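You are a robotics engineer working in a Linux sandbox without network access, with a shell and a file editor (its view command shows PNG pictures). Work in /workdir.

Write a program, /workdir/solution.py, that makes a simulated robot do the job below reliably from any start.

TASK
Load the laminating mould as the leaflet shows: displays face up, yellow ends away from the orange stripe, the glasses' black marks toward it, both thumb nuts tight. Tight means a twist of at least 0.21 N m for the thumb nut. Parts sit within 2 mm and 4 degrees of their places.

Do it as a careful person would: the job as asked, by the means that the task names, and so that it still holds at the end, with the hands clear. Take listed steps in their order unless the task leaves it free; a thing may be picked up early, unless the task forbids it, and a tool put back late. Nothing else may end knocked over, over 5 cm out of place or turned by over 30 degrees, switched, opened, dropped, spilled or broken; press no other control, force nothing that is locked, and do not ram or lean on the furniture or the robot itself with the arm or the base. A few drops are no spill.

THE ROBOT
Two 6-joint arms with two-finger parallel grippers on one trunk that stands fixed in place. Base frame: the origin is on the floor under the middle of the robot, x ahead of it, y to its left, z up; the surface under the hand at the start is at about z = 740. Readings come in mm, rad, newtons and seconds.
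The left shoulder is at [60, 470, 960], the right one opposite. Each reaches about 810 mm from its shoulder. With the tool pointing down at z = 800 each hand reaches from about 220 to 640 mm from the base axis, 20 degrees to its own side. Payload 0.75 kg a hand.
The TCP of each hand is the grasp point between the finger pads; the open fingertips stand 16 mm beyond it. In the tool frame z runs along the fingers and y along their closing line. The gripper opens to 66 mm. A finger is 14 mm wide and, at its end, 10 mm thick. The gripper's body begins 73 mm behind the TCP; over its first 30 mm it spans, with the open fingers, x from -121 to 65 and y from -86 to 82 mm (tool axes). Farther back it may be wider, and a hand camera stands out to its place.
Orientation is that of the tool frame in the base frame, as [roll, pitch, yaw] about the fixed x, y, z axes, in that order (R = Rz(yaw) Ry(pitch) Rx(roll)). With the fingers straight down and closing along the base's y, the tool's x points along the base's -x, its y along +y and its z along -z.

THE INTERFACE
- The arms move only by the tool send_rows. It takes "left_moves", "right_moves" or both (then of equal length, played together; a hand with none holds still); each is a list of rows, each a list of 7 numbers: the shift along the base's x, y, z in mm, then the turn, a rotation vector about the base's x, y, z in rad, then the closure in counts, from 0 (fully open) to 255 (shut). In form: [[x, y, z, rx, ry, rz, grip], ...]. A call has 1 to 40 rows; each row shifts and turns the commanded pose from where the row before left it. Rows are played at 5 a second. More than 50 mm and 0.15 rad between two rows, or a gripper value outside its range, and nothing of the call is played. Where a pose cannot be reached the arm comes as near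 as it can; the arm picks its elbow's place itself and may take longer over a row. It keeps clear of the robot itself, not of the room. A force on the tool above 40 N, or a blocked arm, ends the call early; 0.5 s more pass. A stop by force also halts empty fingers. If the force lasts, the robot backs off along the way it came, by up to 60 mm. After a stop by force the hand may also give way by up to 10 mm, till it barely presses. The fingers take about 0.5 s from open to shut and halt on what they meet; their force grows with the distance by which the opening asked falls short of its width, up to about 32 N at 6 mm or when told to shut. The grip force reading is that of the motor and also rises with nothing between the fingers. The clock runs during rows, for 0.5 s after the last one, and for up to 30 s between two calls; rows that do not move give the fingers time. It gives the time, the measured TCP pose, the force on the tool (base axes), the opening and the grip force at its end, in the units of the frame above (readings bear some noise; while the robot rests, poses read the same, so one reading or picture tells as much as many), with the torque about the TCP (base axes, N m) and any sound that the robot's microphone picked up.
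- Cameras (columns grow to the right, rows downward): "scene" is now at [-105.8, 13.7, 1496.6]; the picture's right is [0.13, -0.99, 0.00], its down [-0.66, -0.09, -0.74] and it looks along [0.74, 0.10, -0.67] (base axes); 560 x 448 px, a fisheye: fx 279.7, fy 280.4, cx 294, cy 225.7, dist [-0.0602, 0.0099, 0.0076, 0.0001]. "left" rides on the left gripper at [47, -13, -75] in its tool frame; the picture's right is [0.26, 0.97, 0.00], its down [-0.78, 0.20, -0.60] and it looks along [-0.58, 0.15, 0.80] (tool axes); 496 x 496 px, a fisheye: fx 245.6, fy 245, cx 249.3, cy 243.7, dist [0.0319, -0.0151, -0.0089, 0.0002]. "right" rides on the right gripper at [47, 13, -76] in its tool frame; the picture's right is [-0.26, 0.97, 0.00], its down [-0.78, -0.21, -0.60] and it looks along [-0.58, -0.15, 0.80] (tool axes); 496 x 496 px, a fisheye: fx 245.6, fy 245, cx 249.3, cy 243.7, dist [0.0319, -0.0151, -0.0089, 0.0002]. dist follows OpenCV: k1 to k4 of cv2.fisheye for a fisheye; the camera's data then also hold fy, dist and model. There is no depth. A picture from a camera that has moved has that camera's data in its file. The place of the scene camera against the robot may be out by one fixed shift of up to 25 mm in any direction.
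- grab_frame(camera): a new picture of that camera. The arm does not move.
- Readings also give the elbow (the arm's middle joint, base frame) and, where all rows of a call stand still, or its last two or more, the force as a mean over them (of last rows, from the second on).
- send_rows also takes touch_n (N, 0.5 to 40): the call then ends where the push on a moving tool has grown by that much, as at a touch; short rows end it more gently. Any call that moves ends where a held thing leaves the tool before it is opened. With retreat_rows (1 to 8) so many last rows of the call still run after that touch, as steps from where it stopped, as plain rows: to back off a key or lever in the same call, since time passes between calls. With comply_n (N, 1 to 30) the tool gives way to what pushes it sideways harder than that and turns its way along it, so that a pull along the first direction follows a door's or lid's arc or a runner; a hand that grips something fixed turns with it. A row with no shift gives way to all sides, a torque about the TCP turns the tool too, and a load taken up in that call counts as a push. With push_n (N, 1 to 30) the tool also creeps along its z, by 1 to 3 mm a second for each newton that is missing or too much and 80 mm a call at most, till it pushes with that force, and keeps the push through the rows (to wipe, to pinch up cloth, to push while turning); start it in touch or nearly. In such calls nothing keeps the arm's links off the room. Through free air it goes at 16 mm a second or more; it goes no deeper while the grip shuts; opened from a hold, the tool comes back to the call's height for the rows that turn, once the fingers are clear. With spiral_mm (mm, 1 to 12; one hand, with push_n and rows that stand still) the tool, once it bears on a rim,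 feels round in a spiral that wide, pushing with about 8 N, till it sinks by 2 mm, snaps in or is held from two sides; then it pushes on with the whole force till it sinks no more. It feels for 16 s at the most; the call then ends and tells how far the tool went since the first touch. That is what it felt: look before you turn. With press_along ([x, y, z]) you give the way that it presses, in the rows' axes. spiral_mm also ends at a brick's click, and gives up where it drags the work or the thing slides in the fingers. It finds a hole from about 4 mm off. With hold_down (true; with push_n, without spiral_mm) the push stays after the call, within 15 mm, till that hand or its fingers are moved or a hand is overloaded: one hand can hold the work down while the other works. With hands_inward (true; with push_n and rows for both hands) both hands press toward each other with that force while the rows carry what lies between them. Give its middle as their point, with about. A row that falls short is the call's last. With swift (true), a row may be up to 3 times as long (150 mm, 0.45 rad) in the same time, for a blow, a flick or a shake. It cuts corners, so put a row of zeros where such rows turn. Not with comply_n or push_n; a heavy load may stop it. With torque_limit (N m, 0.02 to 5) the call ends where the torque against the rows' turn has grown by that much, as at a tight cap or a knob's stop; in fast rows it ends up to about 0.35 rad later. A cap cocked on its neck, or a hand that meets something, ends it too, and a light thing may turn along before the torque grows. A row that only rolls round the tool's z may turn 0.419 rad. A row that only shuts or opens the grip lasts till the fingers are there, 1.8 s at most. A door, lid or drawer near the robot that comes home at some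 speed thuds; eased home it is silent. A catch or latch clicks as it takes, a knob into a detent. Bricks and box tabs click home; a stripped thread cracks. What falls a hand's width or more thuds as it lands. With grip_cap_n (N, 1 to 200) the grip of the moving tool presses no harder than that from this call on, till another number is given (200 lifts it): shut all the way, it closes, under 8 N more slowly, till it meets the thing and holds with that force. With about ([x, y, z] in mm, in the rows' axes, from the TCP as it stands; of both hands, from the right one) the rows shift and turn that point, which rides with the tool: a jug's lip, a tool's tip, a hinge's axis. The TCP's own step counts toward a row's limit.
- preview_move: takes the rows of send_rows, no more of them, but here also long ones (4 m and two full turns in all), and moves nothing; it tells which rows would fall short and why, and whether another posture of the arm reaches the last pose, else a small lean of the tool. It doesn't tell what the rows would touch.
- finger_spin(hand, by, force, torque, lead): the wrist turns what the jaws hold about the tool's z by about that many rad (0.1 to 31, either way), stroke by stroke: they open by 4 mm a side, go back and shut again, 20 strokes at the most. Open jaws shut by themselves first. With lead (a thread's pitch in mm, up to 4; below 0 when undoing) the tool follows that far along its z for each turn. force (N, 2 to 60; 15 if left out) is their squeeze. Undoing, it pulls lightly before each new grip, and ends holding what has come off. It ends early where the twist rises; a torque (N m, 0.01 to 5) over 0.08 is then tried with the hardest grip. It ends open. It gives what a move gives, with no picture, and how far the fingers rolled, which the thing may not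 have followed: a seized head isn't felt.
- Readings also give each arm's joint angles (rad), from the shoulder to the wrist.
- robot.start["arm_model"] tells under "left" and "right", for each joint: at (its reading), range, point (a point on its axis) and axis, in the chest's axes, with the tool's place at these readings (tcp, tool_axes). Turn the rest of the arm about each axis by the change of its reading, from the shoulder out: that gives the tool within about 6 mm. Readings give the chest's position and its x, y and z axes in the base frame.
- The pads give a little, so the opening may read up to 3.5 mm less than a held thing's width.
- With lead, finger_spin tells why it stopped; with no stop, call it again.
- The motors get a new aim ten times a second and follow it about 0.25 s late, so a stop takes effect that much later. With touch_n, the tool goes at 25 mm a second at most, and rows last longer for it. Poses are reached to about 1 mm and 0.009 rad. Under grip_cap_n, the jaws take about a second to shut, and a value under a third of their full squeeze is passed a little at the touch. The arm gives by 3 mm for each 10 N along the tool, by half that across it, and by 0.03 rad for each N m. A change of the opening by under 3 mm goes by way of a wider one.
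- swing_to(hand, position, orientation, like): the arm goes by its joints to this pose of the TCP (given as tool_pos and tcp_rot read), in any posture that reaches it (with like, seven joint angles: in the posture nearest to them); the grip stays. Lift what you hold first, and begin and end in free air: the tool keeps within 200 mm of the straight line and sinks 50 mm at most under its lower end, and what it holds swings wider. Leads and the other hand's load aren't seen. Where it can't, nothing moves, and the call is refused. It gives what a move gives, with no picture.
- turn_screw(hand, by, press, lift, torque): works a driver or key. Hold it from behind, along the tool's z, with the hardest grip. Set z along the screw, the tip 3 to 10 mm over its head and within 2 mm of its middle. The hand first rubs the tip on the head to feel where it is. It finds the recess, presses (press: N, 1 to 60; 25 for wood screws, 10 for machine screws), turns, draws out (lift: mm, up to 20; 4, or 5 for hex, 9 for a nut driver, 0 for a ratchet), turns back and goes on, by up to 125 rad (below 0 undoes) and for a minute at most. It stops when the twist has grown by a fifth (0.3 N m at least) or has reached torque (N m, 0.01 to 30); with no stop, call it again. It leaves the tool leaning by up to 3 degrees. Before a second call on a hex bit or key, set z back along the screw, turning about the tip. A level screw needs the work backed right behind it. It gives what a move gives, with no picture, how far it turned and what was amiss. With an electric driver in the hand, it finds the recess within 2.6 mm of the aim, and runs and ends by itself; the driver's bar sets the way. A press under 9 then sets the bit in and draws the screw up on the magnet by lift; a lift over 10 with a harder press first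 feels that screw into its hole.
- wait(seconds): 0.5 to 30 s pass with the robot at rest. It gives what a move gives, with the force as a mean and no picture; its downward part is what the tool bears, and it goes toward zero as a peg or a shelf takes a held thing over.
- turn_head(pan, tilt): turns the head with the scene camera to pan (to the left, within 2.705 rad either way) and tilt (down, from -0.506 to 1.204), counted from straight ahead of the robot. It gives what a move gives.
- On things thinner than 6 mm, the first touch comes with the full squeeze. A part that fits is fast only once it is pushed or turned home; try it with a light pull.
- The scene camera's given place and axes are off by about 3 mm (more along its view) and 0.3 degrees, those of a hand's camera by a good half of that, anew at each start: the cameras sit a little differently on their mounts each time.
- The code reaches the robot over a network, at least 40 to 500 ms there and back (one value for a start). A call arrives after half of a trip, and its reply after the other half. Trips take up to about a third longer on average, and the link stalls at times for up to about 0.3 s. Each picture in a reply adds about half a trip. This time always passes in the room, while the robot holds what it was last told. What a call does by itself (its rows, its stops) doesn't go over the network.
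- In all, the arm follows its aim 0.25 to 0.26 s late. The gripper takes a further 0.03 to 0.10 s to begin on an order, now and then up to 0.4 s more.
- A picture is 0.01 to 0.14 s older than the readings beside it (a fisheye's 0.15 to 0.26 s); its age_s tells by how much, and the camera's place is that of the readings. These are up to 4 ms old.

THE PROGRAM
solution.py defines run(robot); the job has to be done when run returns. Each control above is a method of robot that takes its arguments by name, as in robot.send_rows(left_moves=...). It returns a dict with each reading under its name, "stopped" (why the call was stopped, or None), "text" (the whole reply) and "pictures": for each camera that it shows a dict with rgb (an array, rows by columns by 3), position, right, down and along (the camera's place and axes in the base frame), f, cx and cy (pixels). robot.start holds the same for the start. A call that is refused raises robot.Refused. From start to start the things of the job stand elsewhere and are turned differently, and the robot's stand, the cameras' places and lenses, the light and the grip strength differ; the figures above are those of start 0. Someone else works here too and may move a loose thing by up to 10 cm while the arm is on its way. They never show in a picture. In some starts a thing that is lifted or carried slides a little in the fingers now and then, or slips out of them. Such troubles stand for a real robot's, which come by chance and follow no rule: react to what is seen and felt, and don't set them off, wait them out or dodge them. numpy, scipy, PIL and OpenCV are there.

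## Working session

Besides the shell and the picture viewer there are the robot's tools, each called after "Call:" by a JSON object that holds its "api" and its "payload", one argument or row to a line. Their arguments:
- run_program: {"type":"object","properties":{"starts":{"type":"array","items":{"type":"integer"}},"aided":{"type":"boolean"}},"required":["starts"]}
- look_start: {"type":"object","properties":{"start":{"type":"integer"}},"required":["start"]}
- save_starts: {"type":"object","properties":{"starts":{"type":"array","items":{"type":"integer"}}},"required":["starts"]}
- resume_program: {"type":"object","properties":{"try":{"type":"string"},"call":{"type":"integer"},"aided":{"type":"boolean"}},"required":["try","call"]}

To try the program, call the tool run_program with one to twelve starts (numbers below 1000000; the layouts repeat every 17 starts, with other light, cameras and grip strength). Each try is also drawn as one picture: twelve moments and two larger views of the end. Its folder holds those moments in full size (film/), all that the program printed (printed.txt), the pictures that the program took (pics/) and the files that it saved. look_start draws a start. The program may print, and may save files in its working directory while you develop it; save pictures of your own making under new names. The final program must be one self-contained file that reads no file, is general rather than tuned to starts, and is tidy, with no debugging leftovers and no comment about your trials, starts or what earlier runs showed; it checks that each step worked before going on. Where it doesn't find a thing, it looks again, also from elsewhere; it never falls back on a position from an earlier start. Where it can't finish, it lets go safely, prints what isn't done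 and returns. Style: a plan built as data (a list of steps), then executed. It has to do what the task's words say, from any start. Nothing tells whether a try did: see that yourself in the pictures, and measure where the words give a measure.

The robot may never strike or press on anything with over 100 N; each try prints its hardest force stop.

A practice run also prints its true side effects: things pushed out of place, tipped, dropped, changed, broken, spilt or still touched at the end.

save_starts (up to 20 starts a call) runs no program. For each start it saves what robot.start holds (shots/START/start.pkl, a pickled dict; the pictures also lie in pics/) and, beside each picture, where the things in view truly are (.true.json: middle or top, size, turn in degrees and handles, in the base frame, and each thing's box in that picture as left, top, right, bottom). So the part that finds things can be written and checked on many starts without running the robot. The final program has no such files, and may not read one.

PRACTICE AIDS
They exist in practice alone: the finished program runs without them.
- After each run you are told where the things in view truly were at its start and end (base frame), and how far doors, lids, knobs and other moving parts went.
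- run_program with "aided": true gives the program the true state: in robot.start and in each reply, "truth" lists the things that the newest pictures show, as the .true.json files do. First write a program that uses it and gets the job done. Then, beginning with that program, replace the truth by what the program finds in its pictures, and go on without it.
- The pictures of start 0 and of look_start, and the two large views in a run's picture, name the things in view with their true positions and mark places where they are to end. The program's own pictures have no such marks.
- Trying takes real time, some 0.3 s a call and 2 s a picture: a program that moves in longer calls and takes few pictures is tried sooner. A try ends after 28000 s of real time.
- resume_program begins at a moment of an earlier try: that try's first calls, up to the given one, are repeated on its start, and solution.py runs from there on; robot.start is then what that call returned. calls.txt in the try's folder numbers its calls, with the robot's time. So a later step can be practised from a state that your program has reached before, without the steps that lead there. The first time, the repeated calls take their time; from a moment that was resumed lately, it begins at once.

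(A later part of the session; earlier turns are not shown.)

```bash
cd /workdir; ls; wc -l src/*; ls runs | tail -15
```

```text
cache
dev
pics
runs
shots
solution.py
src
start0
    93 src/10_math.py
   116 src/20_solids.py
   112 src/25_parts.py
   104 src/30_view.py
    43 src/32_fingers.py
   144 src/35_fit.py
    57 src/37_find.py
    88 src/40_linkage.py
   118 src/45_belief.py
   225 src/50_arm.py
   109 src/55_ground.py
   177 src/60_bench.py
   164 src/62_guess.py
    74 src/65_stock.py
   113 src/70_holds.py
   120 src/72_routes.py
   111 src/74_shoves.py
   329 src/80_handling.py
   173 src/85_job.py
  2470 total
021_start39
021_start42
022_start13
022_start5
022_start8
023_start40
023_start41
023_start43
023_start44
023_start46
023_start47
023_start48
023_start49
023_start50
023_start59
```

```bash
cd /workdir; cat src/85_job.py
```

```text
# ---------------------------------------------------------------- the job

@dataclass
class Step:
    """What is to be done to all things of one kind. A place lists, in the mould's frame, the poses that are right for it."""
    text: str
    work: callable          # makes one move toward it, and tells whether it is all done
    kind: Kind
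    places: list


def open_places(bench, step):
    done = [thing.local[:2, 3] for thing in bench.all(step.kind) if thing.carrier is bench.mould]
    return [place for place in step.places if all(norm(place[0, :2, 3] - at) > 10 for at in done)]


def choose(bench, step):
    """The thing to load next and its place: the easiest pair of the best sharing out."""
    things, places = [thing for thing in bench.all(step.kind) if thing.carrier is not bench.mould], open_places(bench, step)
    risks = np.zeros((len(things), len(places)))
    for row, thing in zip(risks, things):
        routes = Routes(bench, thing, *bench.covers(thing))
        legs = [routes.best(bench.mould.T @ place) for place in places]
        row[:] = [leg.risk if leg else 12 for leg in legs]

    def order(pair):
        thing = things[pair[0]]
        on_mould = thing.carrier is not None or norm(thing.T[:2, 3] - bench.mould.T[:2, 3]) < 130
        return risks[pair] + 20 * len(bench.covers(thing)) - 100 * on_mould

    i, j = min(zip(*linear_sum_assignment(risks)), key=order)
    return things[i], places[j]


def advance(bench, thing, place):
    """Makes one move toward getting a thing to its place."""
    def goals(other):
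        places = [place] if other is thing else next(step.places for step in PLAN if step.kind is other.kind)
        return bench.mould.T @ np.concatenate(places)

    held = [arm.load for arm in bench.arms if arm.load]
    first = (held + [other for other in [thing] + bench.covers(thing) if not other.under] + [thing])[0]
    move = next_move(bench, first, goals, first is not thing)
    note('MOVE', describe(move) if move else None)
    if move is None:
        arm = bench.arm_for(first)
        if not held:
            bench.view_of(arm, apply(first.T, first.shape.corners), 150, 240)
            look_at(bench, arm, first)
        raise Trouble(f"no hand gets at the {first.kind.name}")
    if held:
        put(bench, move)
    elif not move.thing.fresh:
        inspect(bench, move.arm, move.thing, move.thing.T @ (move.tools[0] if isinstance(move, Shove) else move.hold.before))
    else:
        (shove if isinstance(move, Shove) else take)(bench, move)


def load(bench, step):
    """Puts the things in their places."""
    if not open_places(bench, step):
        return True
    for thing, place in itertools.product(bench.all(step.kind), open_places(bench, step)):
        if not (thing.carrier or thing.seat_failed) and min(max(misplaced(thing, bench.mould.T @ T)) for T in place) < 6:
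            check_seat(bench, thing, place)
            return False
    if all(thing.carrier is bench.mould for thing in bench.all(step.kind)):
        seek(bench, step.kind, bench.mould.T)
    if bench.task is None or bench.task[0] not in bench.things or bench.task[0].carrier is bench.mould:
        bench.task = choose(bench, step)
    advance(bench, *bench.task)
    return False


def tighten(bench, step):
    """Runs both nuts down to the plate before it tightens either, so that the plate stays level."""
    if not load(bench, step):
        return False
    loose = [nut for nut in bench.all(step.kind) if not nut.tight]
    if loose:
        stroke(bench, min(loose, key=lambda nut: (nut.screwed > RUN_DOWN, min(norm((arm.T - nut.T)[:3, 3]) for arm in bench.arms))))
    return not loose


def in_bays(z, *turns):
    return [np.array([flat(x, 0, z, turn) for turn in turns]) for x in (-BAY, BAY)]


ON_STUDS = [np.array([flat(x, 0, THREAD, turn) for turn in np.arange(12) * np.pi / 6]) for x in (-STUD_X, STUD_X)]
PLAN = [
    Step("set the end guides on their pins, arms inward", load, GUIDE,
         [np.array([flat(x, y, DECK, np.pi * (y > 0))]) for x in (-BAY, BAY) for y in (PIN_Y, -PIN_Y)]),
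    Step("lay a pad in each bay", load, PAD, in_bays(BED, 0, np.pi)),
    Step("lay the displays on the pads, yellow ends away from the stripe", load, DISPLAY, in_bays(BED + 4, 0)),
    Step("lay the glasses on the displays, black marks toward the stripe", load, GLASS, in_bays(BED + 6, 0)),
    Step("set the press plate over the studs", load, PLATE, [np.array([flat(0, 0, BED + 7, turn) for turn in (0, np.pi)])]),
    Step("set a thumb nut on each stud", load, NUT, ON_STUDS),
    Step("tighten both thumb nuts", tighten, NUT, ON_STUDS),
]


def seek(bench, kind, last):
    """Looks for the missing things of a kind: first about the pose where one last was, then all over the table."""
    for far in (50, 150, 1200):
        low, high = np.maximum(last[:2, 3] - far, LOW), np.minimum(last[:2, 3] + far, HIGH)
        views = bench.survey(low, high) + ([bench.overview(0, 0.8)] if kind.big else [])
        if discover_on_top(bench, views, kind, low, high) or far > 50 and discover(bench, views, [kind], low, high):
            return
    raise Trouble(f"a {kind.name} is not to be found")


def recover(bench, thing):
    """Finds a thing again that was moved or has slipped out of the fingers."""
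    if thing is bench.mould:
        find_mould(bench)
        return
    last, arm = thing.T, thing.carrier
    bench.forget(thing)
    if arm in bench.arms:
        arm.load = None
        let_go(bench, arm, OPEN, 30)
    seek(bench, thing.kind, last)


def carry_out(bench, step):
    """Does one step of the plan; a trouble leads to a new look and a new try."""
    troubles, lost = 0, None
    for _ in range(40 * step.kind.count):
        try:
            if lost:
                thing, lost = lost, None
                recover(bench, thing)
            if step.work(bench, step):
                return
        except Trouble as trouble:
            note('TROUBLE', trouble)
            troubles, lost = troubles + 1, trouble.thing if isinstance(trouble, Lost) else None
            if troubles > 10:
                raise
    raise Trouble("it took too many moves")


def set_down(bench, arm):
    """Lets go of what the hand still holds, just over a free spot or else over what lies below it."""
    thing = arm.load
    leg = Routes(bench, thing).best(thing.T[None], aside=True)
    if leg:
        bench.travel(arm, arm.solve(shift(z=30) @ leg.to @ inv(thing.local)))
    arm.follow(arm.line(shift(z=2 - bench.ground().over_all(arm.T, arm.gap, arm.load_points(), 2)) @ arm.T), 6)
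    let_go(bench, arm, OPEN, 50)


def withdraw(bench, arm):
    """Takes a hand away from the work, empty."""
    with contextlib.suppress(Trouble):
        if arm.load:
            set_down(bench, arm)
    with contextlib.suppress(Trouble):
        bench.travel(arm, arm.parked)


def run(robot):
    bench, left = Bench(robot), list(PLAN)
    try:
        take_stock(bench)
        while left:
            carry_out(bench, left[0])
            left.pop(0)
    except (Trouble, robot.Refused) as trouble:
        print(f"Stopped: {trouble}. Not done:", "; ".join(step.text for step in left))
    for arm in sorted(bench.arms, key=lambda arm: arm.load is None):
        withdraw(bench, arm)
```

```bash
cd /workdir; cat src/80_handling.py
```

```text
# ---------------------------------------------------------------- taking, drawing along and putting down

def recognise(bench, view, thing, least=0.5):
    """Tells whether a picture shows the thing at its place or close by."""
    if bench.sight(view, thing, least)[1]:
        return True
    if thing.carrier in bench.arms:
        thing.loosen([8, 1, 8], [3, 12, 3])
    else:
        thing.loosen(*(([5, 5, 0.1], [0.03, 0.03, 2]) if thing.kind.big and thing.carrier is None else ([5, 5, 3], [5, 5, 6])))
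    return bench.sight(view, thing, least + 0.08)[1]


def look_at(bench, arm, thing):
    """Sees a thing from where the hand is or else from a better place, and gives that picture."""
    view, earlier = arm.picture(), [arm.q]
    while not recognise(bench, view, thing):
        if len(earlier) == 3:
            raise Lost(thing)
        view = bench.view_of(arm, apply(thing.T, thing.shape.corners), 150 + thing.shape.radius / 2, 240 + thing.shape.radius / 2, earlier)
        earlier.append(arm.q)
    return view


def inspect(bench, arm, thing, tool):
    """Looks at a thing and what lies about it, from above the pose in which the hand is to work on it."""
    bench.travel(arm, arm.solve(shift(z=60) @ tool))
    view = look_at(bench, arm, thing)
    for other in bench.neighbours(thing) + bench.all(REST) * (thing.kind in SHEETS):
        bench.sight(view, other)
    if thing.kind in SHEETS:
        stack(bench, [view], thing)
        bench.lay(thing)
    thing.fresh = True


def hover(bench, arm, thing, tool, gap):
    """Brings the fingertips just over a pose that is given in a thing's frame. Gives their height, or None if the thing lies otherwise than planned."""
    planned = thing.T
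    height = 7 - bench.ground().over(planned @ tool, fingertips(gap, 0), 6)
    bench.travel(arm, arm.solve(shift(z=height) @ planned @ tool))
    arm.settle(shift(z=height) @ thing.T @ tool, 2.0, 1)
    seen = recognise(bench, arm.picture(), thing)
    if not seen or norm(between(planned, thing.T) * [1, 1, 1, 60, 60, 60]) > 5:
        thing.fresh, thing.misses = False, thing.misses + (not seen)
        return None
    if gap < OPEN:
        arm.jaws(gap, 3)
    off = arm.settle(shift(z=height) @ thing.T @ tool, 1.3)
    note('settled', off)
    if off > 4:
        thing.misses += 1
        arm.jaws(OPEN, 3)
        raise Trouble(f"the hand does not get to the {thing.kind.name}")
    return height


def stir(bench, thing):
    """Takes note that a thing is being moved, and that those it touches may move too."""
    for other in bench.neighbours(thing):
        other.fresh = False
        other.loosen(*(([3, 3, 1.5], [2, 2, 3]) if thing in other.under else ([0.7, 0.7, 0], [0, 0, 0.7])))
    bench.uncover(thing)
    thing.fresh = thing.seat_failed = False


def let_go(bench, arm, gap, height):
    """Opens the jaws and lifts the hand clear."""
    arm.jaws(gap, 4)
    if arm.load:
        arm.load.hand_to(None)
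    arm.load = None
    arm.follow(arm.line(shift(z=height) @ arm.T), 10)
    if gap < OPEN:
        arm.jaws(OPEN, 3)


def watch_load(bench, arm):
    """Makes sure that the hand still holds its load, and sees how that sits in the fingers. Gives the picture."""
    thing = arm.load
    if arm.gap < arm.hold.width / 2:
        raise Lost(thing)
    view = arm.picture()
    thing.loosen([0.7, 0.1, 0.7], [0.4 if thing.kind in SHEETS else 0.1, 1.2, 0.1])
    if not recognise(bench, view, thing, 0.38):
        thing.misses += 1
        raise Trouble(f"the {thing.kind.name} is not seen in the hand") if thing.misses < 4 else Lost(thing)
    return view


def see_mould(bench, view):
    """Tells whether a picture shows the mould, or the plate on it, where it should be."""
    marks = [thing for thing in bench.all(PLATE) if thing.carrier is bench.mould] + [bench.mould]
    for loose in (False, True):
        if loose:
            bench.mould.loosen([5, 5, 0.05], [0.02, 0.02, 2])
        if any([bench.sight(view, mark, 0.4 + 0.08 * loose)[1] for mark in marks]):
            return True
    return False


def take(bench, leg):
    arm, thing, hold, grip = leg.arm, leg.thing, leg.hold, GRIPS[leg.thing.kind]
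    height = hover(bench, arm, thing, hold.before, hold.gap)
    if height is None:
        return
    tool, depth = thing.T @ hold.before, grip.press
    if thing.kind in SHEETS:
        depth += np.clip(bench.ground(thing).over(tool, fingertips(hold.gap, hold.width), 1), 0, 2.5) + min(thing.misses, 1)
    arm.follow(arm.line(shift(z=-depth) @ tool), 6, free=not grip.press)
    note('down', depth, between(tool, arm.T) * D6, arm.reply[arm.hand + '_ft_force'])
    down = arm.T[2, 3] - tool[2, 3] < 6
    if down:
        arm.jaws(0, 6, grip_cap_n=grip.force)
    note('closed', arm.gap, arm.reply[arm.hand + '_grip_force'], between(tool, arm.T) * D6)
    arm.hold = hold
    if not (down and -4.5 < arm.gap - hold.width < 3.5):
        thing.loosen([4, 4, 1], [1, 1, 5])
        thing.fresh, thing.misses = False, thing.misses + 1
        let_go(bench, arm, hold.gap, height + 10)
        raise Trouble(f"the fingers missed the {thing.kind.name}")
    stir(bench, thing)
    height = max(height, 4 - bench.ground(thing).over(thing.T, skin(thing.shape), 4))
    thing.hand_to(arm)
    thing.put(inv(hold.after), 0.1, 0.1)
    thing.loosen([2 + 10 * norm(between(hold.before, hold.after)[3:]), 0.5, 2], [2.5, 3, 1.5] if thing.kind in SHEETS else [0.5, 3, 0.5])
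    arm.load = thing
    arm.follow(arm.line(shift(z=height + 8) @ arm.T), 6)
    watch_load(bench, arm)
    note('in hand', arm.gap, between(inv(hold.after), thing.local) * D6, thing.ends)


def shove(bench, move):
    arm, thing = move.arm, move.thing
    height = hover(bench, arm, thing, move.tools[0], SHOVE_GAP)
    if height is None:
        return
    tools = shift(z=-5) @ thing.T @ move.tools
    arm.follow(arm.line(tools[0]), 4, free=False)
    note('pressed', between(tools[0], arm.T) * D6, arm.reply[arm.hand + '_ft_force'])
    arm.follow(arm.solve(tools), 6, free=False)
    note('drawn', between(tools[-1], arm.T) * D6, arm.reply[arm.hand + '_ft_force'])
    stir(bench, thing)
    doubt = 3 + 0.1 * norm(move.to[:2, 3])
    thing.put(thing.T @ move.to @ shift(*-0.15 * move.to[:2, 3]), [doubt, doubt, 3], [4, 4, 5])
    thing.shoves += 1
    for rest in bench.all(REST):
        rest.loosen([2, 2, 0], [0, 0, 0.5])
    let_go(bench, arm, SHOVE_GAP, 50)
    planned = thing.T
    view = look_at(bench, arm, thing)
    note('shoved', between(planned, thing.T) * D6)
    for other in overlapping(bench, thing):
        other.under.append(thing)


def misplaced(thing, T):
    """How far the underside of a thing is from the pose T, at the worst: to the side, and above it."""
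    under, D = skin(thing.shape), inv(T) @ thing.T
    off = apply(D @ flat(0, 0, 0, -yaw_of(D) * (thing.kind is NUT)), under) - under
    return norm(off[:, :2]).max(), off[:, 2].max()


def feel_for_stud(arm):
    """Presses a nut lightly on the end of its stud, feels round till it sinks, and takes the strain off the arm."""
    arm.stay(3, push_n=5, spiral_mm=2.5)
    note('spiral', arm.reply['text'].split('\n')[-1], arm.reply[arm.hand + '_ft_force'])
    arm.stay(8, comply_n=1)
    note('complied', arm.reply[arm.hand + '_ft_force'])


def lower(bench, leg):
    """Brings the load down to where it can be let go. Gives its place, in the mould's frame,
    or None if the load has slid in the fingers and the carry has to be planned anew."""
    arm, thing, mould, grip = leg.arm, leg.thing, bench.mould, GRIPS[leg.thing.kind]
    on_mould = norm(leg.to[:2, 3] - mould.T[:2, 3]) < 140
    place, held, ground = inv(mould.T) @ leg.to, thing.local, bench.ground()

    def aim(height):
        return shift(z=height) @ (mould.T @ place if on_mould else leg.to) @ inv(thing.local if leg.final else held)

    def slid():
        return norm(between(held, thing.local) * [1, 1, 1, 60, 60, 60]) > (7 if leg.final else 20)

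    def seen_off():
        view = watch_load(bench, arm)
        if on_mould:
            see_mould(bench, view)
        note('lowered', drop, between(aim(drop) @ thing.local, thing.T) * D6, *misplaced(thing, aim(drop) @ thing.local), arm.reply[arm.hand + '_ft_force'])
        return misplaced(thing, aim(drop) @ thing.local)

    height = max(4 - ground.over(leg.to, skin(thing.shape), 4), 8)
    drop = max(grip.drop if leg.final else 1.5, 0.5 - ground.over(aim(0), fingertips(arm.gap - 3), 0))
    for back in (0, 50):
        bench.travel(arm, arm.solve(shift(*back * unit(aim(0)[:3, 0] * [-1, -1, 0])) @ aim(height + 4 + back / 2)))
        view = watch_load(bench, arm)
        for rest in bench.all(REST) * (not on_mould):
            bench.sight(view, rest)
        if not on_mould or see_mould(bench, view):
            break
    else:
        raise Lost(mould)
    lead = np.array([0, 0, -1.5 * (thing.kind is NUT and leg.final)])
    for attempt in range(6):
        if slid():
            return None
        off = arm.settle(aim(height), 1.0 if leg.final else 2.5)
        note('settled', off)
        if off > 4:
            continue
        arm.follow(arm.line(shift(*lead) @ aim(drop)), 4, free=False)
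        aside, above = seen_off()
        lead += 0.6 * np.clip((aim(drop) - arm.T)[:3, 3], -3, 3) * [1, 1, 0.5]
        if leg.final and thing.kind is NUT and aside < 2.5 and above > grip.above:
            feel_for_stud(arm)
            aside, above = seen_off()
        if not leg.final or aside < grip.aside and above < grip.above:
            return place
        arm.follow(arm.line(aim(height + 2)), 4)
    raise Trouble(f"the {thing.kind.name} did not go in")


def put(bench, leg):
    arm, thing, grip = leg.arm, leg.thing, GRIPS[leg.thing.kind]
    place = lower(bench, leg)
    if place is None:
        return
    let_go(bench, arm, min(grip.release - grip.width + arm.hold.width, OPEN), 50)
    thing.misses = thing.shoves = 0
    if leg.final:
        thing.hand_to(bench.mould)
        thing.put(place, [1.5, 1.5, 2], [1.5, 1.5, 2 + 10 * (thing.kind is NUT)])
        thing.hand_to(None)
    else:
        thing.put(leg.to, *(([2, 2, 1], [1.5, 1.5, 3]) if thing.kind in SHEETS else ([2, 2, 0.3], [0.3, 0.3, 3])))
        look_at(bench, arm, thing)


def check_seat(bench, thing, place):
    """Makes sure that a thing sits in its place, from up to three sides; from then on it counts as a part of the mould."""
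    arm, mould, limits = bench.arm_for(thing), bench.mould, np.array(GRIPS[thing.kind].seat)
    view, earlier = look_at(bench, arm, thing), [arm.q]
    while True:
        see_mould(bench, view)
        T = min(place, key=lambda T: norm(between(mould.T @ T, thing.T)[3:]))
        off = np.array(misplaced(thing, mould.T @ T))
        note('seat', thing.kind.name, between(mould.T @ T, thing.T) * D6, off)
        if (off < limits - 0.7).all() or len(earlier) == 3:
            break
        view = bench.view_of(arm, apply(thing.T, thing.shape.corners), 110 + thing.shape.radius / 2, 170 + thing.shape.radius / 2, earlier)
        earlier.append(arm.q)
        recognise(bench, view, thing)
    if (off > limits).any():
        thing.seat_failed = True
        raise Trouble(f"the {thing.kind.name} is not seated")
    thing.hand_to(mould)
    bench.belief.measure(mould.frame, thing.frame, T, spread(*(([0.5, 0.5, 1], [0.2, 0.2, 30]) if thing.kind is NUT else ([0.5, 0.5, 0.3], [0.2, 0.2, 0.4]))))


# ---------------------------------------------------------------- tightening a nut

TIGHT, WRIST_FRICTION = 0.21, 0.16      # N m; the wrist's friction shows in the twist that is read
RUN_DOWN = 2 * np.pi * (THREAD - HOME - 1.5) / PITCH        # the turn that brings a nut close to the plate


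def grasp_nut(bench, nut):
    """Closes an upright hand on a nut that sits on its stud, with the wrist wound back. Gives that arm."""
    def tool(height):
        return tool_at(nut.T[:3, 3] + [0, 0, 6 + height], 0, 0)

    def posture(height):
        return np.r_[arm.solve(tool(height))[:5], arm.linkage.high[5] - 0.07]

    arm = min(bench.arms, key=lambda arm: norm(arm.linkage.shoulder - nut.T[:3, 3]))
    if norm((arm.T - tool(0))[:3, 3]) > 25:
        bench.travel(arm, posture(16))
    else:
        arm.follow([np.r_[posture(16)[:5], arm.q[5]], posture(16)], 49)
    bench.mould.loosen([1, 1, 0], [0, 0, 0.5])
    view = arm.picture()
    if not see_mould(bench, view):
        raise Lost(bench.mould)
    nut.loosen([0.3, 0.3, 0.7], [0.3, 0.3, 15])
    if not recognise(bench, view, nut, 0.4):
        raise Lost(nut)
    arm.follow(posture(0), 6)
    off = arm.settle(arm.pose_at(posture(0)), 1.5)
    note('nut', nut.local[:3, 3], bench.mould.T[:2, 3], np.degrees(yaw_of(bench.mould.T)), 'settled', off)
    if off > 4:
        raise Trouble("the hand does not get to the thumb nut")
    arm.jaws(0, 6, grip_cap_n=40)
    note('closed', arm.gap, (inv(nut.T) @ arm.T)[:3, 3], arm.reply[arm.hand + '_ft_force'], arm.twist)
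    if abs(arm.gap - 28) > 4:
        arm.jaws(OPEN, 4)
        raise Trouble("the fingers missed the thumb nut")
    return arm


def drive_home(arm):
    """Turns on in small steps, as far as the wrist goes. Tells whether the nut resists with more than the twist that is asked."""
    twists = [0.0]
    while len(twists) < 25 and arm.q[5] > arm.linkage.low[5] + 0.1:
        arm.send([arm.servo.aim @ flat(0, 0, 0, 0.04)] * 3, [arm.grip] * 3)
        twists.append(-arm.twist)
        note('tq', arm.twist, arm.gap)
        if np.mean(twists[-2:]) > TIGHT + WRIST_FRICTION:
            return True
    return False


def stroke(bench, nut):
    """Turns a nut by one sweep of the wrist, slowly once it is nearly home."""
    arm = grasp_nut(bench, nut)
    before = arm.q[5]
    free = arm.roll(before - arm.linkage.low[5] - 0.07, 0.145 if nut.screwed < 30 else 0.07, PITCH, torque_limit=0.25 if nut.screwed < 30 else 0.18)
    note('rolled', before - arm.q[5], nut.screwed, (inv(nut.T) @ arm.T)[:3, 3], arm.gap, arm.reply[arm.hand + '_ft_force'], arm.twist, arm.reply['stopped'])
    resists = not free and drive_home(arm)
    nut.screwed += before - arm.q[5]
    nut.local[2, 3] = max(nut.local[2, 3] - PITCH * (before - arm.q[5]) / (2 * np.pi), HOME)
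    arm.jaws(OPEN, 4)
    if resists:
        arm.follow(arm.line(shift(z=25) @ arm.T), 8)
        nut.loosen([0.3, 0.3, 3], [0.3, 0.3, 15])
        see_mould(bench, look_at(bench, arm, nut))
        note('home?', nut.local[:3, 3])
        if nut.local[2, 3] > HOME + 3:
            raise Trouble("the thumb nut jams before it is home")
        nut.tight = True
```

```bash
cd /workdir; cat src/62_guess.py src/65_stock.py
```

```text
# ---------------------------------------------------------------- telling from several pictures what lies where

def lying(level, mm, degrees):
    """Covariance of a thing that lies at an uncertain place, level on the table or else on other things."""
    z, tilt = (0.2, 0.02) if level else (6, 5)
    return spread([mm, mm, z], [tilt, tilt, degrees])


def askew(kind, A, B):
    """How far (mm) the outline of a thing moves between two poses, whichever way round it lies."""
    d = between(A, B)
    period = kind.turned[1] - kind.turned[0] if kind is not BOARD else 2 * np.pi
    turn = (yaw_of(B) - yaw_of(A) + period / 2) % period - period / 2
    return norm(d[:2]) + abs(turn) * min(kind.shape.radius, 70)


def rivals(kind):
    """The kinds whose edges may be taken for those of this one."""
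    return SHEETS if kind in SHEETS else (kind,)


def best_views(views, points):
    worth = np.array([view.worth(points).mean() for view in views])
    return [views[i] for i in np.argsort(-worth)[:4] if worth[i] > 0.3 * worth.max()]


class Guess:
    """A place where a thing may lie, and how well the pictures bear that out."""

    def __init__(self, kind, T, views, on_top=False):
        self.kind, self.T, self.score, self.on_top = kind, T, 0.0, on_top
        self.level = kind not in SHEETS and T[2, 3] < TABLE + 1
        self.views = best_views(views, apply(T, kind.shape.points[::len(kind.shape.points) // 40]))

    def weigh(self, bench):
        results = [self.tried(bench, self.T)]
        if self.kind.mark and 0.35 < results[0][0] < 0.7:
            results.append(self.tried(bench, self.T @ HALF_TURN))
        self.score, self.T = max(results, key=lambda result: result[0])

    def tried(self, bench, place):
        kind, cov = self.kind, lying(self.level, 5, 5)
        found, expected, ends = 0.0, 0.0, np.zeros(2)
        for view in self.views:
            T = inv(view.camera()[0]) @ place
            noise = sight_noise(T, kind.shape) + spread(0.7, 0.2)
            blockers = [] if self.on_top else bench.blockers(view, T, kind.shape, through=bench.all(*rivals(kind)))
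            f = fit(view, kind.shape, T, cov + noise, blockers)
            if f is None:
                continue
            found, expected = found + f.support, expected + f.length
            if f.share > 0.4 and f.support > 40:
                place = place @ nudge(cov @ np.linalg.solve(cov + noise, between(T, f.T)))
                cov = cov - cov @ np.linalg.solve(np.eye(6) + f.info @ (cov + noise), f.info) @ cov
                ends += marks(view, kind, f.T, blockers) if kind.mark else 0
            elif found < 0.3 * expected > 60:
                break
        return found / (expected + 90) * (0.5 if ends.max() < 0 else 1), place @ HALF_TURN if ends.argmax() else place

    def adopt(self, bench):
        """Adds the thing to those that are known."""
        thing = bench.add(self.kind, flat(*self.T[:2, 3], TABLE, yaw_of(self.T)) if self.level else self.T, lying(self.level, 3, 2))
        if self.on_top:
            for other in overlapping(bench, thing):
                other.under.append(thing)
        else:
            thing.under = overlapping(bench, thing)
        for view in self.views:
            bench.sight(view, thing, 0.4)
        return thing


def guesses(bench, views, kind, low, high):
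    """The likeliest places for things of a kind, weighed."""
    places, found, known = [], [], [thing for thing in bench.things if thing.kind is not REST]
    for score, T in sorted((c for view in views for c in candidates(view, kind, low, high, known)), key=lambda c: -c[0]):
        same = next((place for place in places if askew(kind, place[1], T) < 10), None)
        if same:
            same[0] += 0.3 * max(score - 0.33, 0)
        else:
            places.append([score, T])
    for _, T in sorted(places, key=lambda place: -place[0]):
        if len(found) < 2 * kind.count + 4 + 10 * bool(bench.all(*rivals(kind))) and all(askew(kind, guess.T, T) > (22 if guess.score > 0.5 else 10) for guess in found):
            found.append(Guess(kind, T, views))
            found[-1].weigh(bench)
    return found


def within(sheet, points, margin):
    """Which points lie over or under a sheet, grown by the margin."""
    return (np.abs(apply(inv(sheet.T), points)[:, :2]) < SHEET.max(0) + margin).all(1)


def overlapping(bench, sheet):
    """The other loose sheets that lie on a sheet or under it."""
    others = [other for other in bench.all(*SHEETS) if sheet.kind in SHEETS and other is not sheet and other.carrier is None]
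    return [other for other in others if within(other, apply(sheet.T, sheet.shape.points), -0.5).any()]


def crossing(bench, views, sheet, other):
    """How plainly the edges of a sheet show where they cross another; below 0 if they do not."""
    inside = within(other, apply(sheet.T, sheet.shape.points), -2)
    verdict = 0.0
    for view in best_views(views, apply(sheet.T, sheet.shape.points[inside])) if inside.any() else ():
        T = inv(view.camera()[0]) @ sheet.T
        found = refine(view, sheet.shape, T, T, spread(1.0, 0.3), bench.blockers(view, T, sheet.shape, sheet, [other, *sheet.under]))
        thirds = [b for b in bench.blockers(view, T, sheet.shape, sheet, sheet.under) if norm(b[1] - inv(view.camera()[0]) @ other.T).max() > 1e-6]
        e = Edges(view, sheet.shape, found.T if found else T, thirds)
        if inside[e.index].any():
            contrast = e.find(view, 1.5)[1]
            verdict += ((contrast ** 2 / (contrast ** 2 + 14.0 ** 2) - 0.4) * e.weight)[inside[e.index]].sum()
    return verdict


def stack(bench, views, sheet):
    """Tells for each sheet that overlaps this one which of the two lies on top."""
    for other in overlapping(bench, sheet):
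        points = apply(sheet.T, sheet.shape.points)
        higher = apply(inv(other.T), points[within(other, points, 0)])[:, 2].mean() - (sheet.kind.height + other.kind.height) / 2
        a, b = crossing(bench, views, sheet, other), crossing(bench, views, other, sheet)
        note('stack', sheet.kind.name, sheet.T[:2, 3].round(), other.kind.name, other.T[:2, 3].round(), a, b, higher)
        upper, lower = (sheet, other) if a - b + 4 * higher > 0 else (other, sheet)
        upper.under = [thing for thing in upper.under if thing is not lower]
        lower.under = [thing for thing in lower.under if thing is not upper] + [upper]


def discover(bench, views, kinds, low=LOW, high=HIGH):
    """Adds the things of these kinds that the pictures show and that are not yet known, the clearest first."""
    def wanted(kind):
        return len(bench.all(kind)) < kind.count

    open_guesses = [guess for kind in kinds if wanted(kind) for guess in guesses(bench, views, kind, low, high)]
    added = []
    while open_guesses:
        best = max(open_guesses, key=lambda guess: guess.score)
        note('best', best.kind.name, best.score, best.T[:3, 3], np.array([g.score for g in open_guesses if g.kind is best.kind]))
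        if best.score < (0.57 if best.kind in SHEETS else 0.52 if added else 0.48):
            break
        added.append(best.adopt(bench))
        stack(bench, views, added[-1])
        open_guesses = [guess for guess in open_guesses if guess is not best and wanted(guess.kind)]
        for guess in open_guesses:
            if norm(guess.T[:2, 3] - best.T[:2, 3]) < guess.kind.shape.radius + best.kind.shape.radius:
                guess.weigh(bench)
    return added + discover(bench, views, kinds, low, high) if added else []


def discover_on_top(bench, views, kind, low, high):
    """Adds a missing thing that lies on top of whatever is there, be it the mould. Tells whether the pictures show one."""
    ground, under, found = bench.ground(), skin(kind.shape), []
    offered = [c for floor in TABLE + np.array([0, 18, 36]) for view in views for c in candidates(view, kind, low, high, floor=floor)]

    def new(T, others):
        return all(askew(kind, other.T, T) > 10 or abs(other.T[2, 3] - T[2, 3]) > 20 for other in others)

    for _, T in sorted(offered, key=lambda c: -c[0]):
        rise = (ground.height(apply(T, under)) - under[:, 2]).max() - T[2, 3]
        if len(found) < 20 and abs(rise) < 11 and new(T, bench.all(kind) + found):
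            found.append(Guess(kind, ground.resting(T, 25) if kind in SHEETS else shift(z=rise) @ T, views, on_top=True))
            found[-1].weigh(bench)
    best = max((guess for guess in found if new(guess.T, bench.all(kind))), key=lambda guess: guess.score, default=None)
    note('on top', np.array([g.score for g in found]), best and best.T[:3, 3])
    return bool(best and best.score > (0.62 if kind in SHEETS else 0.56) and best.adopt(bench))

# ---------------------------------------------------------------- taking stock of the table

def find_mould(bench):
    """Finds the mould with the head's camera, and gives that picture."""
    for pan, tilt in ((0, 0.8), (0.35, 0.85), (-0.35, 0.85), (0, 1.05), (0, 0.55)):
        view = bench.overview(pan, tilt)
        camera, wide = view.camera()[0], spread([6, 6, 1], [0.2, 0.2, 3])
        fits = [fit(view, MOULD.shape, inv(camera) @ T, wide) for _, T in candidates(view, MOULD, LOW, HIGH)]
        fits = [f for f in fits if f and f.share > 0.47 and f.support > 100]
        if fits:
            T = max(fits, key=lambda f: f.share * f.support ** 0.5).T
            T = camera @ T @ (HALF_TURN if marks(view, MOULD, T).argmax() else np.eye(4))
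            bench.mould = bench.mould or bench.add(MOULD, T, spread(1, 1))
            bench.mould.put(flat(*T[:2, 3], TABLE, yaw_of(T)), [20, 20, 0.1], [0.03, 0.03, 2])
            bench.sight(view, bench.mould, 0.45)
            return view
    raise Trouble("the mould is not to be seen")


def calibrate(bench, arm):
    """Shows the mould to a hand's camera from several sides, which tells the errors of the arm."""
    postures, good = [], 0
    while good < 5:
        if len(postures) - good in (3, 6):
            find_mould(bench)
        if len(postures) - good > 8:
            raise Trouble(f"the {arm.hand} hand's camera does not find the mould")
        points = apply(bench.mould.T, lattice((-110, -40, 40, 110), (-75, 0, 75), (DECK,)))
        view = bench.view_of(arm, points, *((170, 290) if good else (260, 330)), postures)
        postures.append(arm.q)
        good += bench.sight(view, bench.mould)[1]


class TableTop:
    """Where the head's camera shows the table to be bare but for the things of the job."""

    CELL = 4.0

    def __init__(self, view, things):
        plan = view.from_above(LOW, HIGH, TABLE, self.CELL)
        taken = view.shadows([thing for thing in things if thing.kind is not BOARD], LOW, plan.clear.shape, TABLE, self.CELL)
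        beside = ~taken & (cv2.dilate(taken.astype(np.uint8), np.ones((15, 15), np.uint8)) > 0)
        colour = np.log(plan.smooth + 8)
        colour -= np.median(colour[beside], 0)
        light = colour.mean(2)
        bare = (norm(colour - light[..., None]) < 0.07) & (np.abs(light) < 0.25) & (plan.clear > 0)
        x, y, width, height = cv2.boundingRect(np.uint8(taken))
        among = cv2.rectangle(np.zeros_like(plan.clear), (x - 3, y - 3), (x + width + 15, y + height + 3), 1, -1)
        mask = cv2.morphologyEx(np.uint8(bare | taken), cv2.MORPH_CLOSE, np.ones((2, 2), np.uint8))
        self.mask = cv2.erode(mask, np.ones((5, 5), np.uint8), borderValue=0) & among > 0

    def bare(self, points):
        j, i = (np.clip((points[..., k] - LOW[k]) / self.CELL + 0.5, 0, self.mask.shape[1 - k] - 1).astype(int) for k in (0, 1))
        return self.mask[i, j]


def take_stock(bench):
    """Finds all the things of the job, and learns the arms' errors on the way."""
    overview = find_mould(bench)
    for arm in bench.arms:
        calibrate(bench, arm)
    boards = discover(bench, [overview], [BOARD], *BACK)
    views = bench.survey(LOW, HIGH)
    for board in boards:
        bench.forget(board)
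    discover(bench, [overview] + views, [BOARD], *BACK)
    discover(bench, [overview] + views, [PLATE])
    discover(bench, views, SHEETS)
    discover(bench, [overview] + views, [REST, GUIDE, NUT])
    for sheet in sorted(bench.all(*SHEETS), key=lambda sheet: -len(bench.covers(sheet))):
        sheet.loosen([0, 0, 2], [1.5, 1.5, 0])
        bench.lay(sheet)
    bench.top = TableTop(overview, bench.things)
```

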